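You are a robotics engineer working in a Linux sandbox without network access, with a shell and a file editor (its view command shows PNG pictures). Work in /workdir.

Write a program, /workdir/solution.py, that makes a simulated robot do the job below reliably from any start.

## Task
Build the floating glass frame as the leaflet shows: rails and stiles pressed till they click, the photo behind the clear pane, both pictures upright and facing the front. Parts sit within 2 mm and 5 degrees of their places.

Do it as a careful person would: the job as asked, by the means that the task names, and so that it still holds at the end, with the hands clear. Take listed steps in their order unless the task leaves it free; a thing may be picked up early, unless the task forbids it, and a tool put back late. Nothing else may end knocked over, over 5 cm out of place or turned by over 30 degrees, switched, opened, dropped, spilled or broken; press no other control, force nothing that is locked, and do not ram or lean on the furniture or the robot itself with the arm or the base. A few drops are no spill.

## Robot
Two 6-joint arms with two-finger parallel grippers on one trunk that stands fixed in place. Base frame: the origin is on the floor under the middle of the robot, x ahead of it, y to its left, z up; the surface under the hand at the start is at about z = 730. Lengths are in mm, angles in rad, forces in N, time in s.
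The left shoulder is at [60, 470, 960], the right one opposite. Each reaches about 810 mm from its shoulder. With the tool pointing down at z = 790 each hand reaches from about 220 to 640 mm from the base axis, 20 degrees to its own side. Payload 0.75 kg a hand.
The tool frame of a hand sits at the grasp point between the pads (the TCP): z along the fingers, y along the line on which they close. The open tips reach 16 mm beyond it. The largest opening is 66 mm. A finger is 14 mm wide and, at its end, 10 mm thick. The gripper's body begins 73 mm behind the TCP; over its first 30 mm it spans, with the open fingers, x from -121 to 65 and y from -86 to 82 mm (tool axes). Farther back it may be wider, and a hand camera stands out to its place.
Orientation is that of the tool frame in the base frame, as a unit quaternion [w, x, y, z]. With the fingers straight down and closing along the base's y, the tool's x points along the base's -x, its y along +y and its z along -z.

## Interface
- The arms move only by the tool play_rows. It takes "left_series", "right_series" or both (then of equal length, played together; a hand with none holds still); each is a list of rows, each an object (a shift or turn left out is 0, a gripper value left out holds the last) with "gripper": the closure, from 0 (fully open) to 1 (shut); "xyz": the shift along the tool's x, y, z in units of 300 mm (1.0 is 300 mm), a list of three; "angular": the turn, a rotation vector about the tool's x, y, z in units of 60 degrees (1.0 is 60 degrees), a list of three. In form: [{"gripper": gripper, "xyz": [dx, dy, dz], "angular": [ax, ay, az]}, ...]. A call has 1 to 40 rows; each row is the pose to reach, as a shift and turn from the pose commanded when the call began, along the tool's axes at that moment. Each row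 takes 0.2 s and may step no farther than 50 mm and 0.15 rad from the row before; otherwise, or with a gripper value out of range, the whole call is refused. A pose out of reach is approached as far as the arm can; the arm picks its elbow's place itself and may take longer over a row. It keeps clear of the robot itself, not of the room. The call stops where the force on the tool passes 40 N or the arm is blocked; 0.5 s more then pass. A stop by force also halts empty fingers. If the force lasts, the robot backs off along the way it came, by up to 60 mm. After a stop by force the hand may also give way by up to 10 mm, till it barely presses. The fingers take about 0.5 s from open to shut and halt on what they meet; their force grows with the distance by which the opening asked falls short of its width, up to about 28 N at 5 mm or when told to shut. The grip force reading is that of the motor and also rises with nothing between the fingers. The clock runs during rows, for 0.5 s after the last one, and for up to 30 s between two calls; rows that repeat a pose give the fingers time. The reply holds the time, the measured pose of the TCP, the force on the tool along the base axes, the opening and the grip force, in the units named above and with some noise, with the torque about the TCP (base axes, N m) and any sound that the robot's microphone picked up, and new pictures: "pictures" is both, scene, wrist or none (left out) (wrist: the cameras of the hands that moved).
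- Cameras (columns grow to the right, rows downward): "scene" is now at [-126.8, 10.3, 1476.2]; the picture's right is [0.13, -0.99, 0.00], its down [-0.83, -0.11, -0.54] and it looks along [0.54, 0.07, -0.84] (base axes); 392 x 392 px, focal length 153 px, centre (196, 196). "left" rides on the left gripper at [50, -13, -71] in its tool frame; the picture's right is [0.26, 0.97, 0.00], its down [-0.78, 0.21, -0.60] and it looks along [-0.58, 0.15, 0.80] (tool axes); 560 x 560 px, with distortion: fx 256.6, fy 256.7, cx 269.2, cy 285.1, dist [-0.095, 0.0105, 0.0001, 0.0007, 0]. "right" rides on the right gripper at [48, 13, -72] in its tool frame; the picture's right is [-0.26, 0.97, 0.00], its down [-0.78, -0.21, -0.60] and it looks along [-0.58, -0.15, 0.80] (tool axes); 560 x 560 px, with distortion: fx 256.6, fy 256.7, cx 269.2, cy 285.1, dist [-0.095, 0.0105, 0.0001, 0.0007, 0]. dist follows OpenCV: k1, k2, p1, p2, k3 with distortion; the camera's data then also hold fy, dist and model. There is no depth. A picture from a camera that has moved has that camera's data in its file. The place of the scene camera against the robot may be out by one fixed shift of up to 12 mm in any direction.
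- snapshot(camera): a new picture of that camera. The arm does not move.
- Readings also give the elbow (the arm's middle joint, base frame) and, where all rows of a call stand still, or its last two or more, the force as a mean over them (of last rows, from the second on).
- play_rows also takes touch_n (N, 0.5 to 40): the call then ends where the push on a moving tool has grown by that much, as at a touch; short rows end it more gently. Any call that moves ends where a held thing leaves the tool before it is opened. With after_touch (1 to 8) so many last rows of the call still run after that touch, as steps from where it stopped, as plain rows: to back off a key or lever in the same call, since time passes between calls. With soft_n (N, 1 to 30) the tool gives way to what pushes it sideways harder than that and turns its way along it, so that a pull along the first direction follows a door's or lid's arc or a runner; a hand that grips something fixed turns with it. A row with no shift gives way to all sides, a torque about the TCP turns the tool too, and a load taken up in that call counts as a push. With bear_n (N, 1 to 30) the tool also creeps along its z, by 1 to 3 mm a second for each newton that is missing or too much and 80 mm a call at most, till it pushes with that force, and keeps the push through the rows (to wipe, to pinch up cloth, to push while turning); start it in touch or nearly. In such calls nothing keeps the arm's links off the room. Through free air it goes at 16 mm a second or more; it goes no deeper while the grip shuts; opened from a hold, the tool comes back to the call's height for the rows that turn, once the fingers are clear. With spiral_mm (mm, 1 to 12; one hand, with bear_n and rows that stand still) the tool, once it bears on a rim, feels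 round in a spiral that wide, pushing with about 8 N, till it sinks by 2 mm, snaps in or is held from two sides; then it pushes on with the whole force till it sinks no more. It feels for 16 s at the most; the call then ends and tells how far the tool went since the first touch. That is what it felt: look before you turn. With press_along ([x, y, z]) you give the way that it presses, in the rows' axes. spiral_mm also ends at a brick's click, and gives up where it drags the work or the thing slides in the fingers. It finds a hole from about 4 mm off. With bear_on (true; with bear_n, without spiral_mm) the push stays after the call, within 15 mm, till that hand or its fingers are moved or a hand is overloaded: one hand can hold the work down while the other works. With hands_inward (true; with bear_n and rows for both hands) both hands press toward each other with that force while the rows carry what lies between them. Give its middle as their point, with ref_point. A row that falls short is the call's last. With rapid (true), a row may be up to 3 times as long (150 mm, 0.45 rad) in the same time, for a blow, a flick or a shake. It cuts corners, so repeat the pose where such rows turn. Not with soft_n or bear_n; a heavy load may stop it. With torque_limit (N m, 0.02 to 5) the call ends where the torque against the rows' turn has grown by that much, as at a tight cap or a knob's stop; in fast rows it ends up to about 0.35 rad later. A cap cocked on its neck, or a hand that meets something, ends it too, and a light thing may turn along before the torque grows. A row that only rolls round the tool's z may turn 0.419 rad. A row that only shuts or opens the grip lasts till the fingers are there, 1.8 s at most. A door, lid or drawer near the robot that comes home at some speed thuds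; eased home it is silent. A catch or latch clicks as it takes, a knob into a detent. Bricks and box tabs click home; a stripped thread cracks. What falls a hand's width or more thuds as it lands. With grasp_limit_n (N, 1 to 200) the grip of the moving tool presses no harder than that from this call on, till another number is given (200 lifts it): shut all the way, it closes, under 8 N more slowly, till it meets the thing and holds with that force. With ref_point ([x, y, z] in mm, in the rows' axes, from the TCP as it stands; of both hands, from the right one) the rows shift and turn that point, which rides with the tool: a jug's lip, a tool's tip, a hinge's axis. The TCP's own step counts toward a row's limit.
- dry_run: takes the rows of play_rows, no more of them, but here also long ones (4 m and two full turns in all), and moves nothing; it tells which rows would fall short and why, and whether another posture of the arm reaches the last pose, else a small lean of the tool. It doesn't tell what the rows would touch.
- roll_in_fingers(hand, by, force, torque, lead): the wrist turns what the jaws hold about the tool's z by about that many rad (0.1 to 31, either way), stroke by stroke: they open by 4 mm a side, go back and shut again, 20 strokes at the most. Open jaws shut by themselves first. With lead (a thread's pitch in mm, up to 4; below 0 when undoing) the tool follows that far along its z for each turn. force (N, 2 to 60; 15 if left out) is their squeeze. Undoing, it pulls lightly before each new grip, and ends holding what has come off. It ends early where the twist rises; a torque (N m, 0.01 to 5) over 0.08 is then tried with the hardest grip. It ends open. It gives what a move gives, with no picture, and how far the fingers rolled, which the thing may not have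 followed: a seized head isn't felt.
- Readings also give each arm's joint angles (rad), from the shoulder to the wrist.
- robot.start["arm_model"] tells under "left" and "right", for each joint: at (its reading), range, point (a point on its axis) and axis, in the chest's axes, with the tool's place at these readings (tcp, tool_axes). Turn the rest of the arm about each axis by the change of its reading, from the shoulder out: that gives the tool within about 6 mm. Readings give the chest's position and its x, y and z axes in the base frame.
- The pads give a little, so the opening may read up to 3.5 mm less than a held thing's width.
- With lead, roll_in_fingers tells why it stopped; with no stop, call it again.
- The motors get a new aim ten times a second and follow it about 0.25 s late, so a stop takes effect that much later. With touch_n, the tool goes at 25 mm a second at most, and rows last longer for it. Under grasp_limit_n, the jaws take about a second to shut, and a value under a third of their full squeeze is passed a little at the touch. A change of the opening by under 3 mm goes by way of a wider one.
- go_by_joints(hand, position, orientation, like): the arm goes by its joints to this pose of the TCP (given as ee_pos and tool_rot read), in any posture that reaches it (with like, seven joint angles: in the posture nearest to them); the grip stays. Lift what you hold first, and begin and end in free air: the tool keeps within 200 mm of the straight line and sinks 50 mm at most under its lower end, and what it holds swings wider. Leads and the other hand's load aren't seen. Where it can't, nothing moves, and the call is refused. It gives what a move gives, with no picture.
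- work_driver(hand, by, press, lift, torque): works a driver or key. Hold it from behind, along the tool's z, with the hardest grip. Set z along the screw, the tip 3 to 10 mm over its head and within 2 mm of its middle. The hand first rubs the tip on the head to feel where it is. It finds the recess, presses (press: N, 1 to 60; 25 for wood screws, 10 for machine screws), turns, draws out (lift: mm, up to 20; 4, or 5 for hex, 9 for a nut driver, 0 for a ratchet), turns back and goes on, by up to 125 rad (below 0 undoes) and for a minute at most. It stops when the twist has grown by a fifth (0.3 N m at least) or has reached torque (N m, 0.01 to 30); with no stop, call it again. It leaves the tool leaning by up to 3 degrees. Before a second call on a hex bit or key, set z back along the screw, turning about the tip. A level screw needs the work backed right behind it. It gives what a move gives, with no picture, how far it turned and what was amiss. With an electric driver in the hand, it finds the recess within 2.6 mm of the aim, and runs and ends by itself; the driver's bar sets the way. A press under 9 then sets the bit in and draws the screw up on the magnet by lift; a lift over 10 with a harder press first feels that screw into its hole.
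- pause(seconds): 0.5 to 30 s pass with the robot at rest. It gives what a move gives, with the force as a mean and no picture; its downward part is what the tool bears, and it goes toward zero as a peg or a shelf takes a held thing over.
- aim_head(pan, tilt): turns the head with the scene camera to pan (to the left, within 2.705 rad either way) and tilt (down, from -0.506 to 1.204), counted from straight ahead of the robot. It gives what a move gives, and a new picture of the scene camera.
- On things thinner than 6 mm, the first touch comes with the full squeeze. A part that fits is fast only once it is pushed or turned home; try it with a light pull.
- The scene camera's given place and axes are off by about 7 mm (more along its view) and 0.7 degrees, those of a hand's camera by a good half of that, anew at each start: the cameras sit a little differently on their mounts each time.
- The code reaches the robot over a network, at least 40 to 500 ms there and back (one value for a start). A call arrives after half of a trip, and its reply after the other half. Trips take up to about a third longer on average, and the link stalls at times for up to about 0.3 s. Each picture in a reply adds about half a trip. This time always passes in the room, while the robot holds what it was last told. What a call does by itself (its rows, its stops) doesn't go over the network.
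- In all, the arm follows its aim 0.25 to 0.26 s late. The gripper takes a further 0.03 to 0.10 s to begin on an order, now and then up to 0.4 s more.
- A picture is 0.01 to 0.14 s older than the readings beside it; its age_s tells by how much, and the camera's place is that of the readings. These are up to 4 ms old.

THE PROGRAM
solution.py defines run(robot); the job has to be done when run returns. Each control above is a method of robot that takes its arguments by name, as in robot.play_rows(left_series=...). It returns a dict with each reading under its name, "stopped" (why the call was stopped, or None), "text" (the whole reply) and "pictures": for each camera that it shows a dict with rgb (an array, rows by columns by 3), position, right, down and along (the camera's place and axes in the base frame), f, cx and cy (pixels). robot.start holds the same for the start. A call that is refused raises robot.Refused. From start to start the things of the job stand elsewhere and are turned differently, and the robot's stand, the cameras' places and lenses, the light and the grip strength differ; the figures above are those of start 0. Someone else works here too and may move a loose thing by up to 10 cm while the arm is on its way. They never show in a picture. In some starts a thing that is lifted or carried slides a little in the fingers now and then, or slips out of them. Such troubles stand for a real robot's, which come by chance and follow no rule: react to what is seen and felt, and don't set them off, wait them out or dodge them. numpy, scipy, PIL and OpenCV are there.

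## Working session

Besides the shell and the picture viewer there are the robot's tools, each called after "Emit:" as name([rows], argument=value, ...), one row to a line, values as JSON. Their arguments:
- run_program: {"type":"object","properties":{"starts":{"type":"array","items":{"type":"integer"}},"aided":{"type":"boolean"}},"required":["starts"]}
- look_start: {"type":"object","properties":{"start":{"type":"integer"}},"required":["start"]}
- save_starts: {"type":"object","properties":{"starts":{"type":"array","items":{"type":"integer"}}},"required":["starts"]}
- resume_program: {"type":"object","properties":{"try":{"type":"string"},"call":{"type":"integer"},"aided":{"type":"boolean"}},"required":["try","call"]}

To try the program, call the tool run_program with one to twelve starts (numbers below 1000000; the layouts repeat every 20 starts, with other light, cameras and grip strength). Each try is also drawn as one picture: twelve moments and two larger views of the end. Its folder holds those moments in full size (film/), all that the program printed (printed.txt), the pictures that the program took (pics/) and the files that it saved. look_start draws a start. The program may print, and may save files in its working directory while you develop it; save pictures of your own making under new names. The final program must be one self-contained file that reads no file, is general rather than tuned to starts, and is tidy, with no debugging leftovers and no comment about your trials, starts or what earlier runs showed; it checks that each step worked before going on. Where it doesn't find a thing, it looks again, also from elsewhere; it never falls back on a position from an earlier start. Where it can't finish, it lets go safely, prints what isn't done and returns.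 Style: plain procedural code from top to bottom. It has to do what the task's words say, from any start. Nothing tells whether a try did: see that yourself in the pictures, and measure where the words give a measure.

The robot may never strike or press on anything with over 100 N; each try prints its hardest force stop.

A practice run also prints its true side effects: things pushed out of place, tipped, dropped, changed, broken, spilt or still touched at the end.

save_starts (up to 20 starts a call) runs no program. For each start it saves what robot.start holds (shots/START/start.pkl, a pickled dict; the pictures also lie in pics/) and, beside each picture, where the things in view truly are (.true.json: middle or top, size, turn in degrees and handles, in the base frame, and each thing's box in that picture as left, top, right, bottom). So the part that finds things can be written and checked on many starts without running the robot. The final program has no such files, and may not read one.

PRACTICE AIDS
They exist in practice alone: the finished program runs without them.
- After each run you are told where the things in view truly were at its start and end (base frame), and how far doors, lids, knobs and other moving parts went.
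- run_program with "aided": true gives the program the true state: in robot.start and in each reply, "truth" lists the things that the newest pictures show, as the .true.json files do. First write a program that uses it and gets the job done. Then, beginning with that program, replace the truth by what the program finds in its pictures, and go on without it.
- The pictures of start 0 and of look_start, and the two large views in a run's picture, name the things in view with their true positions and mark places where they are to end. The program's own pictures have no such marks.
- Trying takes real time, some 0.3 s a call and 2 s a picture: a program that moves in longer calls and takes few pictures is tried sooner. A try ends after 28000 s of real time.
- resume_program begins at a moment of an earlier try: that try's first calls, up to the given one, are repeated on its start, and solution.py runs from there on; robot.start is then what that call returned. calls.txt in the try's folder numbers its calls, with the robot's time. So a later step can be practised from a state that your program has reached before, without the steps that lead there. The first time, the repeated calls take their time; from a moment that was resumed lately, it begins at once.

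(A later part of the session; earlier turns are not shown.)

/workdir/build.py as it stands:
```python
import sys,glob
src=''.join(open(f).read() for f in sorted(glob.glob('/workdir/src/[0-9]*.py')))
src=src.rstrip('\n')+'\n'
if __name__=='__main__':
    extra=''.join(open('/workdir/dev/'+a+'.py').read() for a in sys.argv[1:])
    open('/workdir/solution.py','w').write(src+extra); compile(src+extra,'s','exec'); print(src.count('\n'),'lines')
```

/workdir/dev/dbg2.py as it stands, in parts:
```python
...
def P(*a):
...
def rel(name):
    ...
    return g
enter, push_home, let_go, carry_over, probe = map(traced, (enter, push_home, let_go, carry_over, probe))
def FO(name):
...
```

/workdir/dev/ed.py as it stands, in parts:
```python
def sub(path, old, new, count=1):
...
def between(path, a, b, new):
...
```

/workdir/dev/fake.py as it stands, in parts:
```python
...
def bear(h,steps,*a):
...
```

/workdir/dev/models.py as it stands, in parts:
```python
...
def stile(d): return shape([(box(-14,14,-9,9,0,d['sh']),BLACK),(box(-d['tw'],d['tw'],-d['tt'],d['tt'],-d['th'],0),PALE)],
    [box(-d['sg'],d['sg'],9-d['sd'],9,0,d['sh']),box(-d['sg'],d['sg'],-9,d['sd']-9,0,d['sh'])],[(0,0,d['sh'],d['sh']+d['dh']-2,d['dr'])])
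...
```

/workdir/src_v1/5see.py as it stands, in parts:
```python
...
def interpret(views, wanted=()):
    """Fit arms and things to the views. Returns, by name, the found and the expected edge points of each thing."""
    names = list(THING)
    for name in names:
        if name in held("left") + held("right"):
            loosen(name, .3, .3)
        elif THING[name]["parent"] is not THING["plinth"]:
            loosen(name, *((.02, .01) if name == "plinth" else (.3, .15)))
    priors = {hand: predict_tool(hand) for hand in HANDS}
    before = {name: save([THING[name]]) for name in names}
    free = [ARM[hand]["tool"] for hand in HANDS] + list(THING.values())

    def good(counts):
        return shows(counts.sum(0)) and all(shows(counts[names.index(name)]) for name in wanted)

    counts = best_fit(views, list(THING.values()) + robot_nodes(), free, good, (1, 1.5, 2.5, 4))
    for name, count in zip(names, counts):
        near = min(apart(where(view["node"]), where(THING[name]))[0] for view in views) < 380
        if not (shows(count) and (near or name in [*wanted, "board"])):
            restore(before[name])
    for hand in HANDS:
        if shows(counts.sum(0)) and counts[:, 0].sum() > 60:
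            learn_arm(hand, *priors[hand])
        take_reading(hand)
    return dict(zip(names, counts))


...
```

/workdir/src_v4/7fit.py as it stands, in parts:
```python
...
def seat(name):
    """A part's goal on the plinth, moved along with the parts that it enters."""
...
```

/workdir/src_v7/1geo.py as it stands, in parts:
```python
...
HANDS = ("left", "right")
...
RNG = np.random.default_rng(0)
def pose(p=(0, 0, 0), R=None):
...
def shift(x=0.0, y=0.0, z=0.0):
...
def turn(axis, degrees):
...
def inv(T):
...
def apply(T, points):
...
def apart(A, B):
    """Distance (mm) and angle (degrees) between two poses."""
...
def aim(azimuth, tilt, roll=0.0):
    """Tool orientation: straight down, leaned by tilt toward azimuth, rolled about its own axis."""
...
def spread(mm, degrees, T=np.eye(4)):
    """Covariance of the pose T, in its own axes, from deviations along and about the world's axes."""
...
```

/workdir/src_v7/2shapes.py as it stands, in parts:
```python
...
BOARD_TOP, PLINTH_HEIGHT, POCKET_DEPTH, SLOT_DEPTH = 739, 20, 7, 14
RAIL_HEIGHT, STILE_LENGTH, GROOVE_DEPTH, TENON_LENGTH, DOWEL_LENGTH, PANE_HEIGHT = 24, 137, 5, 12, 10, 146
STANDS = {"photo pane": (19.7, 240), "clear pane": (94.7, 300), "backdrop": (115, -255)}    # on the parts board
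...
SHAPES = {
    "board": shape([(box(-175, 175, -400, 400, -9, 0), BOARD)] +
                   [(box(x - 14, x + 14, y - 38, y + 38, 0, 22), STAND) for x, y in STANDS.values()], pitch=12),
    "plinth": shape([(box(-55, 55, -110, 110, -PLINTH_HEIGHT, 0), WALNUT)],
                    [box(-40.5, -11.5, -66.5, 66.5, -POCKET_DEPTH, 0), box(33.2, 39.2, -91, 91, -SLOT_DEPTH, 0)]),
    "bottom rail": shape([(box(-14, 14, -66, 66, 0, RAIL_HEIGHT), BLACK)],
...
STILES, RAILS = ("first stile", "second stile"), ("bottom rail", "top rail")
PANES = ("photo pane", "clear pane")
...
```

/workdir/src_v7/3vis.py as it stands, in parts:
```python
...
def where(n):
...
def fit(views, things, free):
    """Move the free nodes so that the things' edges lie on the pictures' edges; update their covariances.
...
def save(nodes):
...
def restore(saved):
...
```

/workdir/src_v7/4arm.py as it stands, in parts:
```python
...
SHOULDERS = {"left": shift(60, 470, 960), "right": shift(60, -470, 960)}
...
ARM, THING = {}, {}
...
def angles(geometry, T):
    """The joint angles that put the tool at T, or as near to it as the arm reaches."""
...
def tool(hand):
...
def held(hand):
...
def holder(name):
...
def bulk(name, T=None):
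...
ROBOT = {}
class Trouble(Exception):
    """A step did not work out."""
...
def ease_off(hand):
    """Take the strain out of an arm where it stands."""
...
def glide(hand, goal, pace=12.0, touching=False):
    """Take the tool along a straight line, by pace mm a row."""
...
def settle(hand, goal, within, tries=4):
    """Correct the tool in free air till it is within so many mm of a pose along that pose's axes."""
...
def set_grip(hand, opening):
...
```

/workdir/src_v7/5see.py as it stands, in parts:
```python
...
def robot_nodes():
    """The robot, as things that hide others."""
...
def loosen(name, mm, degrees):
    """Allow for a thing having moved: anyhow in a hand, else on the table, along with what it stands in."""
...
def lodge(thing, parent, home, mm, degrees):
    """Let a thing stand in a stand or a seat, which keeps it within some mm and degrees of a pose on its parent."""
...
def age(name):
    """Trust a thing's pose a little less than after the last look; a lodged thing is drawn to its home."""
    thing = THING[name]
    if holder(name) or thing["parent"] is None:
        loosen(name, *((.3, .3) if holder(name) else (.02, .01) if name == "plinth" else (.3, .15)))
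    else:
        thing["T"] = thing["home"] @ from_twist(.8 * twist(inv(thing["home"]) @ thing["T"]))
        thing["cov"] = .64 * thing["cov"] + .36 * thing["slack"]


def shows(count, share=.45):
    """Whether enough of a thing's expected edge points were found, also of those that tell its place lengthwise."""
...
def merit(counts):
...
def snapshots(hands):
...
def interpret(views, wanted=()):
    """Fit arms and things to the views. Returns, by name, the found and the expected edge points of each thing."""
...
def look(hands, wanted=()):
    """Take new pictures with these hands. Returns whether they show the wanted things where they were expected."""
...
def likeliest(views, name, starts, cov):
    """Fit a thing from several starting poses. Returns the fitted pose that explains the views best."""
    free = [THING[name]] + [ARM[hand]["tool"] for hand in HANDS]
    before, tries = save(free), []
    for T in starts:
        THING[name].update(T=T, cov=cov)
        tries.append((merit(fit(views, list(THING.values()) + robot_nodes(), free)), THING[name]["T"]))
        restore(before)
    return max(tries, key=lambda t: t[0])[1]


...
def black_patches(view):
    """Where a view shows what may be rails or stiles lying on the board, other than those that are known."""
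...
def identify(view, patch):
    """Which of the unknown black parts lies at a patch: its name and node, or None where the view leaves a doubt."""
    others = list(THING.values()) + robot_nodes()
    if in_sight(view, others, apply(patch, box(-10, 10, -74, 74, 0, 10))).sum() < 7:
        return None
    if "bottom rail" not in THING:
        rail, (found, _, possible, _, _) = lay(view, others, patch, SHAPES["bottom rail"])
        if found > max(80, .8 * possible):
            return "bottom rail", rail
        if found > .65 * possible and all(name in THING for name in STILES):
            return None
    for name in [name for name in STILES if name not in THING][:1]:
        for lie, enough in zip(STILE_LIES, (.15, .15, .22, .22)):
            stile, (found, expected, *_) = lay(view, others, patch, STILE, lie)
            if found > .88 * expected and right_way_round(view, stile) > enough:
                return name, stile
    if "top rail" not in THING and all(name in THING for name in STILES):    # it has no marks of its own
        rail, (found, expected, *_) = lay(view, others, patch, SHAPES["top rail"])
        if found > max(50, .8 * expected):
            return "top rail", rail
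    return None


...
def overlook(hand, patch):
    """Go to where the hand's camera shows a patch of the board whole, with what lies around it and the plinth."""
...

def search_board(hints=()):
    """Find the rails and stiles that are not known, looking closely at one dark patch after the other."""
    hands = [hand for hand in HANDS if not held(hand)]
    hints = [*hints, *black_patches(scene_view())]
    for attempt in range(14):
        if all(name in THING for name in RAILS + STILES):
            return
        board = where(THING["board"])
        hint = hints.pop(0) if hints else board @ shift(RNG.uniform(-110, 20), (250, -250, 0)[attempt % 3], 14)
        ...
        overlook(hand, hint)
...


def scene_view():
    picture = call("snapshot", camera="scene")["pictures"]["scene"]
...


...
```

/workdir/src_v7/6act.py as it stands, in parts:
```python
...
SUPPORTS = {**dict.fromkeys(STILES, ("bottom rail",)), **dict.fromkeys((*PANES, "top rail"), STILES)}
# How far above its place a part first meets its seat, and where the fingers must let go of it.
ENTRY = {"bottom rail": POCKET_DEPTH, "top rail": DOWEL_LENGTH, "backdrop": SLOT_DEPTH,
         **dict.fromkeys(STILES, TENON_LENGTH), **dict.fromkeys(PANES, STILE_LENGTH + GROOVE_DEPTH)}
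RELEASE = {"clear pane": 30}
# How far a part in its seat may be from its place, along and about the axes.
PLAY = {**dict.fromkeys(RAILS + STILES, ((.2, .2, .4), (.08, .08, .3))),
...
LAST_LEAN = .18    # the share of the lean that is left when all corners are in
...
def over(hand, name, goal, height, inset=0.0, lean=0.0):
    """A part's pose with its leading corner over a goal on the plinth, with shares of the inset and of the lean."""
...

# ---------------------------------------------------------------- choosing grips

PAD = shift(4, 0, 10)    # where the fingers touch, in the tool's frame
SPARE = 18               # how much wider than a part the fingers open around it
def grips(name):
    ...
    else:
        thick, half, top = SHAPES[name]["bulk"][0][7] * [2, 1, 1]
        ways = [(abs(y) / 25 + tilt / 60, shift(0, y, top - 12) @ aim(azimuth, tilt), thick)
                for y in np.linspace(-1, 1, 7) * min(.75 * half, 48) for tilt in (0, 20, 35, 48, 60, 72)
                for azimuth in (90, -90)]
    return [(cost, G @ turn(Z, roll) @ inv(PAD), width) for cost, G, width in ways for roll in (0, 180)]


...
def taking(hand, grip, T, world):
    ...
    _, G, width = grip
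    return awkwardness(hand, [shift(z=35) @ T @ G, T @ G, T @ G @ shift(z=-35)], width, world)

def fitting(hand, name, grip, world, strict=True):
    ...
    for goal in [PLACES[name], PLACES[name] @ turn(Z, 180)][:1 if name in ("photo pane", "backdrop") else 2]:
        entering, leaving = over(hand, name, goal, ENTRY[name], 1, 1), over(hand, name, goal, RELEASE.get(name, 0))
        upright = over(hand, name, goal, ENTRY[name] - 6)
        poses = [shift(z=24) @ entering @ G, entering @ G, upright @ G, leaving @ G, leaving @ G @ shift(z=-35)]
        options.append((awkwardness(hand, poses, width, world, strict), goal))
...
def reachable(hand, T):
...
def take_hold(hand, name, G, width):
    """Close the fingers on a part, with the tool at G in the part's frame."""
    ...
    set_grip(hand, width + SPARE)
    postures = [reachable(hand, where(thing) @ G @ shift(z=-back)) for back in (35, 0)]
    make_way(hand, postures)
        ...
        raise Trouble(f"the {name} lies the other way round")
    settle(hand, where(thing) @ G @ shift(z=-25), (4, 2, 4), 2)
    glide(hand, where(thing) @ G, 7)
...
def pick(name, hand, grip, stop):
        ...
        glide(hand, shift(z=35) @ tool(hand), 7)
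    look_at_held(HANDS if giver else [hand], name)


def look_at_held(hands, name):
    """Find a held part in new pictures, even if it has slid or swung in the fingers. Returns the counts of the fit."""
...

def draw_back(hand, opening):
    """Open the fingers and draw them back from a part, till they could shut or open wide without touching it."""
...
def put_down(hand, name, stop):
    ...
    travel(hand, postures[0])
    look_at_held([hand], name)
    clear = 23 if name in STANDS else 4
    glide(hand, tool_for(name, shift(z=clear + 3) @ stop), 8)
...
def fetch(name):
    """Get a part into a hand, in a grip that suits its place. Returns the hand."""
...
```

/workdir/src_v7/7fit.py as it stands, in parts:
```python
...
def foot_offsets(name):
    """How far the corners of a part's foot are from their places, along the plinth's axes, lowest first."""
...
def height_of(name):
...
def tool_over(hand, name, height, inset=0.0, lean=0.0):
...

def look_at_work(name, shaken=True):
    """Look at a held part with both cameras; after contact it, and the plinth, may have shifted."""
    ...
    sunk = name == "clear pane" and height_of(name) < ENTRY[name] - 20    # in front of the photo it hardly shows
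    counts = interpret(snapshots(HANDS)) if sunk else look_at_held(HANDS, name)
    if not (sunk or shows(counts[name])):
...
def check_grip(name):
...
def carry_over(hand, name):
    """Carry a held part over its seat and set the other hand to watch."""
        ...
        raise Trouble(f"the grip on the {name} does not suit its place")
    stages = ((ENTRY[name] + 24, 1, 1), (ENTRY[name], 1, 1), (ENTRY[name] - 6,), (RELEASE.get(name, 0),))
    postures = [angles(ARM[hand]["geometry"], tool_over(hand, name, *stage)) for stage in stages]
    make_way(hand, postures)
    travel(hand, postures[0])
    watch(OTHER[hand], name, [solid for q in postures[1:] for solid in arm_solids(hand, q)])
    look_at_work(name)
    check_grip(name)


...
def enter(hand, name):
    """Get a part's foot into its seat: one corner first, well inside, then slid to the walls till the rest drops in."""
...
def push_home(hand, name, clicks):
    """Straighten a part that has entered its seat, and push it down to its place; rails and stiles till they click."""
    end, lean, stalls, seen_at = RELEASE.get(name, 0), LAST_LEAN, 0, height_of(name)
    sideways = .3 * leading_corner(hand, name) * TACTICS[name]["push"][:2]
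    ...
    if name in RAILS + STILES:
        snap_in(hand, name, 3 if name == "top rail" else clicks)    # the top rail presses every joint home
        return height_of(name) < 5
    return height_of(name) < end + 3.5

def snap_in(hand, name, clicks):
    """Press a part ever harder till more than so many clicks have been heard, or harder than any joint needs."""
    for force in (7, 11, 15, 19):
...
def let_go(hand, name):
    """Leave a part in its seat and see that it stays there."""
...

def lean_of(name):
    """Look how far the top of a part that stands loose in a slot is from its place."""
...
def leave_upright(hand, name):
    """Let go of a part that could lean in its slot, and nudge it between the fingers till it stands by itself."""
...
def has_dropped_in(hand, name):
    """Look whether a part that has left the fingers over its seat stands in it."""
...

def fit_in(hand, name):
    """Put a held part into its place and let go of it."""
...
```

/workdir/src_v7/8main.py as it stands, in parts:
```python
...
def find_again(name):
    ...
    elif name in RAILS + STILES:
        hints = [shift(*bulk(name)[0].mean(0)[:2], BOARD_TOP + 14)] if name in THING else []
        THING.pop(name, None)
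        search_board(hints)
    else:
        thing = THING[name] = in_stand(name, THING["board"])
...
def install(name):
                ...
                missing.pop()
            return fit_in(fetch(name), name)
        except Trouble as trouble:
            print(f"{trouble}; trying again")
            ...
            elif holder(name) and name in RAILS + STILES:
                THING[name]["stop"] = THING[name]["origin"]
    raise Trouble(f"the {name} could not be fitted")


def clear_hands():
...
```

```bash
cd /workdir
cat > /tmp/e.py <<'E'
exec(open('/workdir/dev/ed.py').read())
S='/workdir/src/'
# --- identification
sub(S+'5see.py','if found > .88 * expected and right_way_round','if found > max(65, .88 * expected) and right_way_round')
sub(S+'5see.py','''        tries.append((merit(fit(views, list(THING.values()) + robot_nodes(), free)), THING[name]["T"]))
''','''        found, expected = fit(views, list(THING.values()) + robot_nodes(), free).sum(0)[:2]
        tries.append((found - .4 * expected, THING[name]["T"]))
''')
between(S+'5see.py','def search_board','def scene_view','''def forget(name):
    """Drop what is known of a rail or stile. Returns the patch of the board at which to look for it first."""
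    middle = bulk(name)[0].mean(0)
    del THING[name]
    return shift(*middle[:2], BOARD_TOP + 14)


def search_board(hints=()):
    """Find the rails and stiles that are not known, looking closely at one dark patch after the other.

    One part may have been taken for another, so those that a close view does not bear out are sought anew."""
    hands = [hand for hand in HANDS if not held(hand)]
    hints = [*hints, *black_patches(scene_view())]
    for attempt in range(1, 25):
        if all(name in THING for name in RAILS + STILES):
            return
        board = where(THING["board"])
        hint = hints.pop(0) if hints else board @ shift(RNG.uniform(-110, 20), (0, 250, -250)[attempt % 3], 14)
        hand = min(hands, key=lambda h: apart(SHOULDERS[h], hint)[0])
        overlook(hand, hint)
        view, = snapshots([hand])
        for name, (found, expected, *_) in interpret([view]).items():
            if name in RAILS + STILES and THING[name]["parent"] is None:
                near = apart(where(view["node"]), where(THING[name]))[0] < 350
                if attempt % 8 == 0 or near and found < .55 * expected - 12:
                    hints.append(forget(name))
        patches = black_patches(view)
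        for patch in patches + patches[::-1]:
            hints = [T for T in hints if apart(T, patch)[0] > 35]
            if any(apart(patch, pose(bulk(name)[0].mean(0)))[0] < 30 for name in THING):
                continue
            part = apart(where(view["node"]), patch)[0] < 400 and identify(view, patch)
            if part:
                THING.update([part])
            else:
                hints.append(patch)
    raise Trouble("not all rails and stiles are to be found")


''')
sub(S+'8main.py','''        hints = [shift(*bulk(name)[0].mean(0)[:2], BOARD_TOP + 14)] if name in THING else []
        THING.pop(name, None)
        search_board(hints)
''','''        search_board([forget(name)] if name in THING else [])
''')
# --- grips
sub(S+'6act.py','''# How far above its place a part first meets its seat, and where the fingers must let go of it.''','''# How far above its place a part first meets its seat.''')
sub(S+'6act.py','''RELEASE = {"clear pane": 30}
''','')
sub(S+'6act.py','''# ---------------------------------------------------------------- choosing grips
''','''def waiting(name):
    """Where a part waits, from its entering pose, to be looked at; a pane keeps off the other's look-alike rim."""
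    return shift(-35 if name in PANES else 0, 0, 24)


# ---------------------------------------------------------------- choosing grips
''')
sub(S+'6act.py','''        ways = [(abs(y) / 25 + tilt / 60, shift(0, y, top - 12) @ aim(azimuth, tilt), thick)
                for y in np.linspace(-1, 1, 7) * min(.75 * half, 48) for tilt in (0, 20, 35, 48, 60, 72)
                for azimuth in (90, -90)]
    return [(cost, G @ turn(Z, roll) @ inv(PAD), width) for cost, G, width in ways for roll in (0, 180)]
''','''        ways = [(abs(y) / 25 + tilt / 60 + (20 - depth) / 6, shift(0, y, top - depth) @ aim(azimuth, tilt), thick)
                for y in np.linspace(-1, 1, 7) * min(.75 * half, 48) for tilt in (0, 20, 35, 48, 60, 72)
                for azimuth in (90, -90) for depth in (20, 12)]
    return [(cost, G @ turn(Z, roll) @ inv(PAD), width) for cost, G, width in ways for roll in (0, 180)]


def stand_back(width):
    """The shift of the tool from a grip to where the fingers are clear of the part; panes are gripped deeper."""
    return shift(z=-43 if width < 10 else -35)


def release(name, G):
    """How far above its place a part in the grip G must be let go: no finger fits between the two panes."""
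    return PANE_HEIGHT - (G @ PAD)[2, 3] + 18 if name == "clear pane" else 0
''')
sub(S+'6act.py','[shift(z=35) @ T @ G, T @ G, T @ G @ shift(z=-35)]','[shift(z=35) @ T @ G, T @ G, T @ G @ stand_back(width)]')
sub(S+'6act.py','over(hand, name, goal, RELEASE.get(name, 0))','over(hand, name, goal, release(name, G))')
sub(S+'6act.py','[shift(z=24) @ entering @ G, entering @ G, upright @ G, leaving @ G, leaving @ G @ shift(z=-35)]','[waiting(name) @ entering @ G, entering @ G, upright @ G, leaving @ G, leaving @ G @ stand_back(width)]')
sub(S+'6act.py','postures = [reachable(hand, where(thing) @ G @ shift(z=-back)) for back in (35, 0)]','postures = [reachable(hand, where(thing) @ T) for T in (G @ stand_back(width), G)]')
sub(S+'6act.py','where(thing) @ G @ shift(z=-25), (4, 2, 4), 2)','where(thing) @ G @ stand_back(width) @ shift(z=10), (4, 2, 4), 2)')
sub(S+'6act.py','''    look_at_held(HANDS if giver else [hand], name)
''','''    if giver or name not in STANDS:    # the hand's own camera sees a pane edge on
        look_at_held(HANDS if giver else [hand], name)
''')
between(S+'6act.py','def look_at_held','def draw_back','''def look_at_held(hands, name, thorough=False):
    """Find a held part in new pictures, even if it has slid or swung in the fingers. Returns the counts of the fit."""
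    thing, views = THING[name], snapshots(hands)
    slides = [inv(tool(holder(name))) @ shift(z=-mm) @ where(thing) for mm in (0, 9, 18)]
    counts = interpret(views, [name])
    found, expected = counts[name][:2]
    lost = not shows(counts[name]) or found < (.5 if name in PANES else .62) * expected
    if lost or thorough:
        before = save([thing])
        swings = [PAD @ turn(Y, degrees) @ inv(PAD) @ slides[0] for degrees in range(-54, 55, 9) if degrees and lost]
        doubt = spread((5, 1, 5), (1.5, 4, 1.5), thing["T"])
        thing.update(T=likeliest(views, name, slides + swings, doubt), cov=spread(2, 2))
        again = interpret(views, [name])
        if shows(again[name]) and again[name][0] > max(1.05 * found, .62 * again[name][1]):
            return again
        restore(before)
    return counts


''')
sub(S+'6act.py','''    look_at_held([hand], name)
    clear = 23''','''    if name not in STANDS:
        look_at_held([hand], name)
    clear = 23''')
# --- fitting
sub(S+'7fit.py','def look_at_work(name, shaken=True):','def look_at_work(name, shaken=True, thorough=False):')
sub(S+'7fit.py','else look_at_held(HANDS, name)','else look_at_held(HANDS, name, thorough)')
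sub(S+'7fit.py','''    stages = ((ENTRY[name] + 24, 1, 1), (ENTRY[name], 1, 1), (ENTRY[name] - 6,), (RELEASE.get(name, 0),))
    postures = [angles(ARM[hand]["geometry"], tool_over(hand, name, *stage)) for stage in stages]
''','''    stages = [tool_over(hand, name, ENTRY[name], 1, 1), tool_over(hand, name, ENTRY[name] - 6),
              tool_over(hand, name, release(name, inv(thing["T"])))]
    postures = [angles(ARM[hand]["geometry"], T) for T in [waiting(name) @ stages[0], *stages]]
''')
sub(S+'7fit.py','''    look_at_work(name)
    check_grip(name)
''','''    look_at_work(name, thorough=name in STANDS)
    check_grip(name)
''')
sub(S+'7fit.py','= RELEASE.get(name, 0), LAST_LEAN, 0, height_of(name)','= release(name, inv(THING[name]["T"])), LAST_LEAN, 0, height_of(name)')
sub(S+'7fit.py','''        snap_in(hand, name, 3 if name == "top rail" else clicks)    # the top rail presses every joint home
''','''        snap_in(hand, name, clicks)
''')
sub(S+'7fit.py','''def lean_of(name):''','''def press_frame(hand):
    """Press every joint of the frame home with the finger tips, which unlike a grip cannot pull one open again."""
    set_grip(hand, 0)
    tip, top = np.array([4, 0, 21]), apply(where(THING["top rail"]), SHAPES["top rail"]["bulk"][0][7] * Z)
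    touching = pose(top + 3 * Z - apply(tool(hand), tip)) @ tool(hand)
    glide(hand, shift(z=8) @ touching, 6)
    settle(hand, shift(z=8) @ touching, 3)
    bear(hand, [(shift(z=z) @ touching, -force * Z) for z, force in ((5, 0), (2, 1), (0, 2), *[(0, 4)] * 3)], tip)
    for force in (10, 15, 20):
        bear(hand, [(tool(hand), -force * Z)] * 6, tip, .6)
        if ROBOT["clicks"] >= len(RAILS + STILES):
            break
    ease_off(hand)
    glide(hand, shift(z=30) @ tool(hand), 6)
    loosen("plinth", 1.2, .4)
    if not look(HANDS, ["plinth"]):
        loosen("plinth", 4, 1.5)


def lean_of(name):''')
sub(S+'7fit.py','''    thing = THING[name]
    draw_back(hand, ARM[hand]["width"] + SPARE)
    lodge(''','''    thing = THING[name]
    if name == "clear pane" and height_of(name) > ENTRY[name] - 5:    # the photo's pane would pass for it
        return False
    draw_back(hand, ARM[hand]["width"] + SPARE)
    lodge(''')
between(S+'7fit.py','def fit_in',None,'''def lift_out(hand, name):
    ease_off(hand)
    glide(hand, shift(z=max(ENTRY[name] + 14 - foot_offsets(name)[0, 2], 0)) @ tool(hand), 5)


def get_home(hand, name):
    """Try once to get a part from over its seat to its place. Returns whether it is there."""
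    clicks = ROBOT["clicks"]
    try:
        return (enter(hand, name) or ROBOT["clicks"] > clicks) and push_home(hand, name, clicks)
    except Trouble:
        if holder(name) and ROBOT["clicks"] > clicks:
            return True
        if holder(name):
            lift_out(hand, name)
            raise
        if not has_dropped_in(hand, name):
            raise
    if name in PANES:
        return True
    take_hold(hand, name, *THING[name]["grip"])
    return push_home(hand, name, clicks)


def fit_in(hand, name):
    """Put a held part into its place and let go of it."""
    carry_over(hand, name)
    for _ in range(4):
        if get_home(hand, name):
            break
        lift_out(hand, name)
        look_at_work(name)
    else:
        raise Trouble(f"the {name} does not go into its seat")
    if name == "backdrop":
        leave_upright(hand, name)
    elif holder(name):
        let_go(hand, name)
    if name == "top rail":
        press_frame(hand)
''')
sub(S+'8main.py','''                THING[name]["stop"] = THING[name]["origin"]
''','''                THING[name]["stop"] = THING[name]["origin"]
            elif holder(name):    # it may have been seen wrongly in the fingers
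                THING[name].update(T=inv(THING[name]["grip"][0]), cov=spread(2, 2))
''')
E
python /tmp/e.py && python build.py dbg2 t9 && awk 'length>120{print FILENAME": "FNR}' src/*.py; cat dev/fake.py | head -70
```

```text
1907 lines
# the whole program on an ideal robot without pictures: fake.py LAYOUT[:x,y] ...
exec(open('dev/c4.py').read())
import io
class Fake:
    class Refused(Exception): pass
    def __init__(s): s.cmd={h:frames(nominal(h),ARM[h]['command'])[-1] for h in HANDS}; s.op={h:66 for h in HANDS}; s.t=0
    def pause(s,seconds): return {'t':s.t,'text':'','stopped':None,'left_contact_force':0,'left_opening':0,'left_ee_pos':frames(nominal('left'),ARM['left']['read'])[-1][:3,3],'left_tool_rot':np.roll(Rotation.from_matrix(frames(nominal('left'),ARM['left']['read'])[-1][:3,:3]).as_quat(),1),'left_opening':s.op['left']}
    def play_rows(s,**a):
        (k,rows),=a.items(); h=k[:-7]; assert 1<=len(rows)<=40; last=np.eye(4); s.t+=.2*len(rows)+1.2; text=''
        for r in rows:
            if 'gripper' in r: s.op[h]=DBG['w'] if r['gripper']==1 else 66*(1-r['gripper']); continue
            T=from_twist(np.r_[np.array(r['xyz'])*300,np.array(r['angular'])*np.pi/3]); mm,dg=apart(last,T); last=T
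            assert mm<=50 and dg<=8.59,(mm,dg)
        s.cmd[h]=s.cmd[h]@last; T=DBG.pop('to',None)
        T=frames(nominal(h),ARM[h]['read'])[-1] if T is None else T
        x,y,z,w=Rotation.from_matrix(T[:3,:3]).as_quat()
        return {'t':s.t,'text':DBG.pop('text',''),'stopped':None,h+'_ee_pos':T[:3,3],h+'_tool_rot':[w,x,y,z],h+'_opening':s.op[h],h+'_contact_force':[0,0,0]}
_p2,_b2,_pk2,_s2=play,bear,pick,send
def send(h,c):
    if 'goal' in DBG: DBG['to']=DBG.pop('goal')
    r=_s2(h,c); return r
def play(h,ps,touching=False):
    c=frames(nominal(h),ps[-1])[-1]; DBG['goal']=c; _p2(h,ps); take_reading(h,c)
def bear(h,steps,*a):
    DBG['goal']=steps[-1][0]
    if steps[-1][1][2]<-9.5: DBG['text']='heard: snap'
    _b2(h,steps,*a)
def pick(name,h,g,stop): DBG['w']=g[2]-.5; _pk2(name,h,g,stop)
def snapshots(h): return []
def keyof(r): return ''
def interpret(v,wanted=()): return {n:np.full(5,100) for n in THING}
def get_bearings(r): ROBOT.update(robot=r,clicks=0,setbacks=0)
def P(*a):
    if a[0] in ('PLAN','DONE') or 0: _print('  ',*[x for x in (a if a[0]!='PLAN' else a[:6]+a[6:8]+a[10:])])
if '-q' in sys.argv:
    def P(*a):
        if a[0]=='PLAN': _print('  %s %s %s %s%s'%(a[1][:6],a[2][0],a[3][5:],a[5].round().astype(int)[1:],'' if a[11] is None else ' ->'),end='')
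    def print(*a):
        if 'its place.' not in a[0]: _print(*a)
for a in sys.argv[1:]:
    if a[0]=='-': continue
    s,_,p=a.partition(':'); setup(int(s),eval(p) if p else None); _print('\nlayout',a,where(THING['plinth'])[:2,3])
    for h in HANDS:
        ARM[h]["command"] = ARM[h]["read"] + lead(h, ARM[h]["read"], np.zeros(6)); calibrate_camera(h,DBG['st']['pictures'][h])
    DBG['t']=0; run(Fake()); _print(' t',round(DBG['t']))
```

```bash
cd /workdir && python - <<'E'
exec(open('/workdir/dev/ed.py').read())
S='/workdir/src/'
sub(S+'8main.py','''            return fit_in(fetch(name), name)
''','''            if THING[name]["parent"] is not THING["plinth"]:
                fit_in(fetch(name), name)
            return
''')
sub('/workdir/dev/dbg2.py','''enter, push_home, let_go, carry_over, probe = map''','''_pf = press_frame
def press_frame(hand):
    P('BEGIN press_frame'); _pf(hand); P('RESULT press_frame', rel('top rail'), where(THING['plinth'])[:2, 3])
enter, push_home, let_go, carry_over, probe = map''')
sub('/workdir/dev/fake.py',"def snapshots(h): return []","def snapshots(h): return []\ndef likeliest(v,n,starts,cov): return starts[len(starts)//2 if len(starts)==5 else 0]")
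sub('/workdir/dev/fake.py',"DBG['w'] if r['gripper']==1","DBG['w'] if r['gripper']==1")
E
export OMP_NUM_THREADS=1; (python dev/fake.py -q 0 1 4 8 > /tmp/f1.txt 2>&1 &); time python dev/fake.py -q 6 10 11 14 > /tmp/f2.txt 2>&1; sleep 15; cat /tmp/f1.txt /tmp/f2.txt
```

```text
layout 0 [475.  50.]
  bottom l 4.5 [42 17] ->  bottom l 0.0 [ 0 17]  first  r 0.8 [ 0 24] ->  first  l 0.5 [ 0 24]  second r 0.5 [ 0 24]  photo  l 0.3 [  0 126]  clear  l 0.3 [  0 126]  top ra r 0.2 [ 0 10] ->  top ra l 0.6 [ 0 10]  backdr r 2.1 [-32 195] t 637

layout 1 [525.   0.]
  bottom l 4.5 [-42  17] ->  bottom r 0.8 [ 0 17]  first  r 0.8 [ 0 24] ->  first  l 0.5 [ 0 24]  second r 1.0 [ 0 34]  photo  l 2.7 [ 13 134]  clear  l 0.8 [  0 126]  top ra r 0.0 [ 0 10] ->  top ra r 1.2 [ 0 10]  backdr r 2.3 [-32 195] t 618

layout 4 [575.  50.]
  bottom l 4.5 [42 17] ->  bottom l 0.8 [ 0 17]  first  r 0.8 [ 0 24] ->  first  l 0.7 [ 0 34]  second r 0.5 [ 0 24]  photo  l 2.7 [ 13 134]  clear  l 1.0 [  0 126]  top ra r 0.0 [ 0 10] ->  top ra l 1.2 [ 0 10]  backdr r 3.1 [-48 195] ->  backdr l 2.5 [ 32 195] t 661

layout 8 [475. 150.]
  bottom l 0.0 [ 0 17]  first  l 3.7 [ 0 70]  second r 0.5 [ 0 24] ->  second l 0.5 [ 0 24]  photo  l 0.0 [  0 126]  clear  l 0.0 [  0 126]  top ra r 0.0 [ 0 10] ->  top ra l 0.0 [ 0 10]  backdr l 3.1 [ 48 195] t 565

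layout 6 [525. 100.]
  bottom l 4.8 [55 17] ->  bottom l 0.0 [ 0 17]  first  r 0.8 [ 0 24] ->  first  l 0.7 [ 0 34]  second r 2.0 [ 0 50]  photo  l 0.6 [  0 126]  clear  l 0.6 [  0 126]  top ra r 0.0 [ 0 10] ->  top ra l 0.8 [ 0 10]  backdr r 2.1 [-32 195] ->  backdr l 0.6 [  0 195] t 637

layout 10 [475.   0.]
  bottom l 0.2 [ 0 17]  first  r 0.7 [ 0 34]  second r 0.5 [ 0 24]  photo  l 0.6 [  0 126]  clear  l 0.6 [  0 126]  top ra r 0.8 [ 0 10]  backdr r 1.2 [-16 195] t 517

layout 11 [475. 100.]
  bottom l 0.0 [ 0 17]  first  r 0.8 [ 0 24] ->  first  l 0.7 [ 0 34]  second r 0.5 [ 0 24]  photo  l 0.3 [  0 126]  clear  l 0.3 [  0 126]  top ra r 0.0 [ 0 10] ->  top ra l 0.2 [ 0 10]  backdr r 2.3 [-32 195] t 588

layout 14 [475. -50.]
  bottom l 3.1 [25 17] ->  bottom r 0.0 [ 0 17]  first  r 0.5 [ 0 24]  second r 1.3 [ 0 24] ->  second r 0.5 [ 0 24]  photo  l 2.1 [  0 134]  clear  l 0.8 [  0 126]  top ra r 3.5 [42 10] ->  top ra r 0.6 [ 0 10]  backdr r 0.6 [  0 195] t 597
real	9m11.360s
user	8m29.951s
sys	0m30.266s
```

```bash
cd /workdir && python build.py dbg2 t9
```

```text
1909 lines
```

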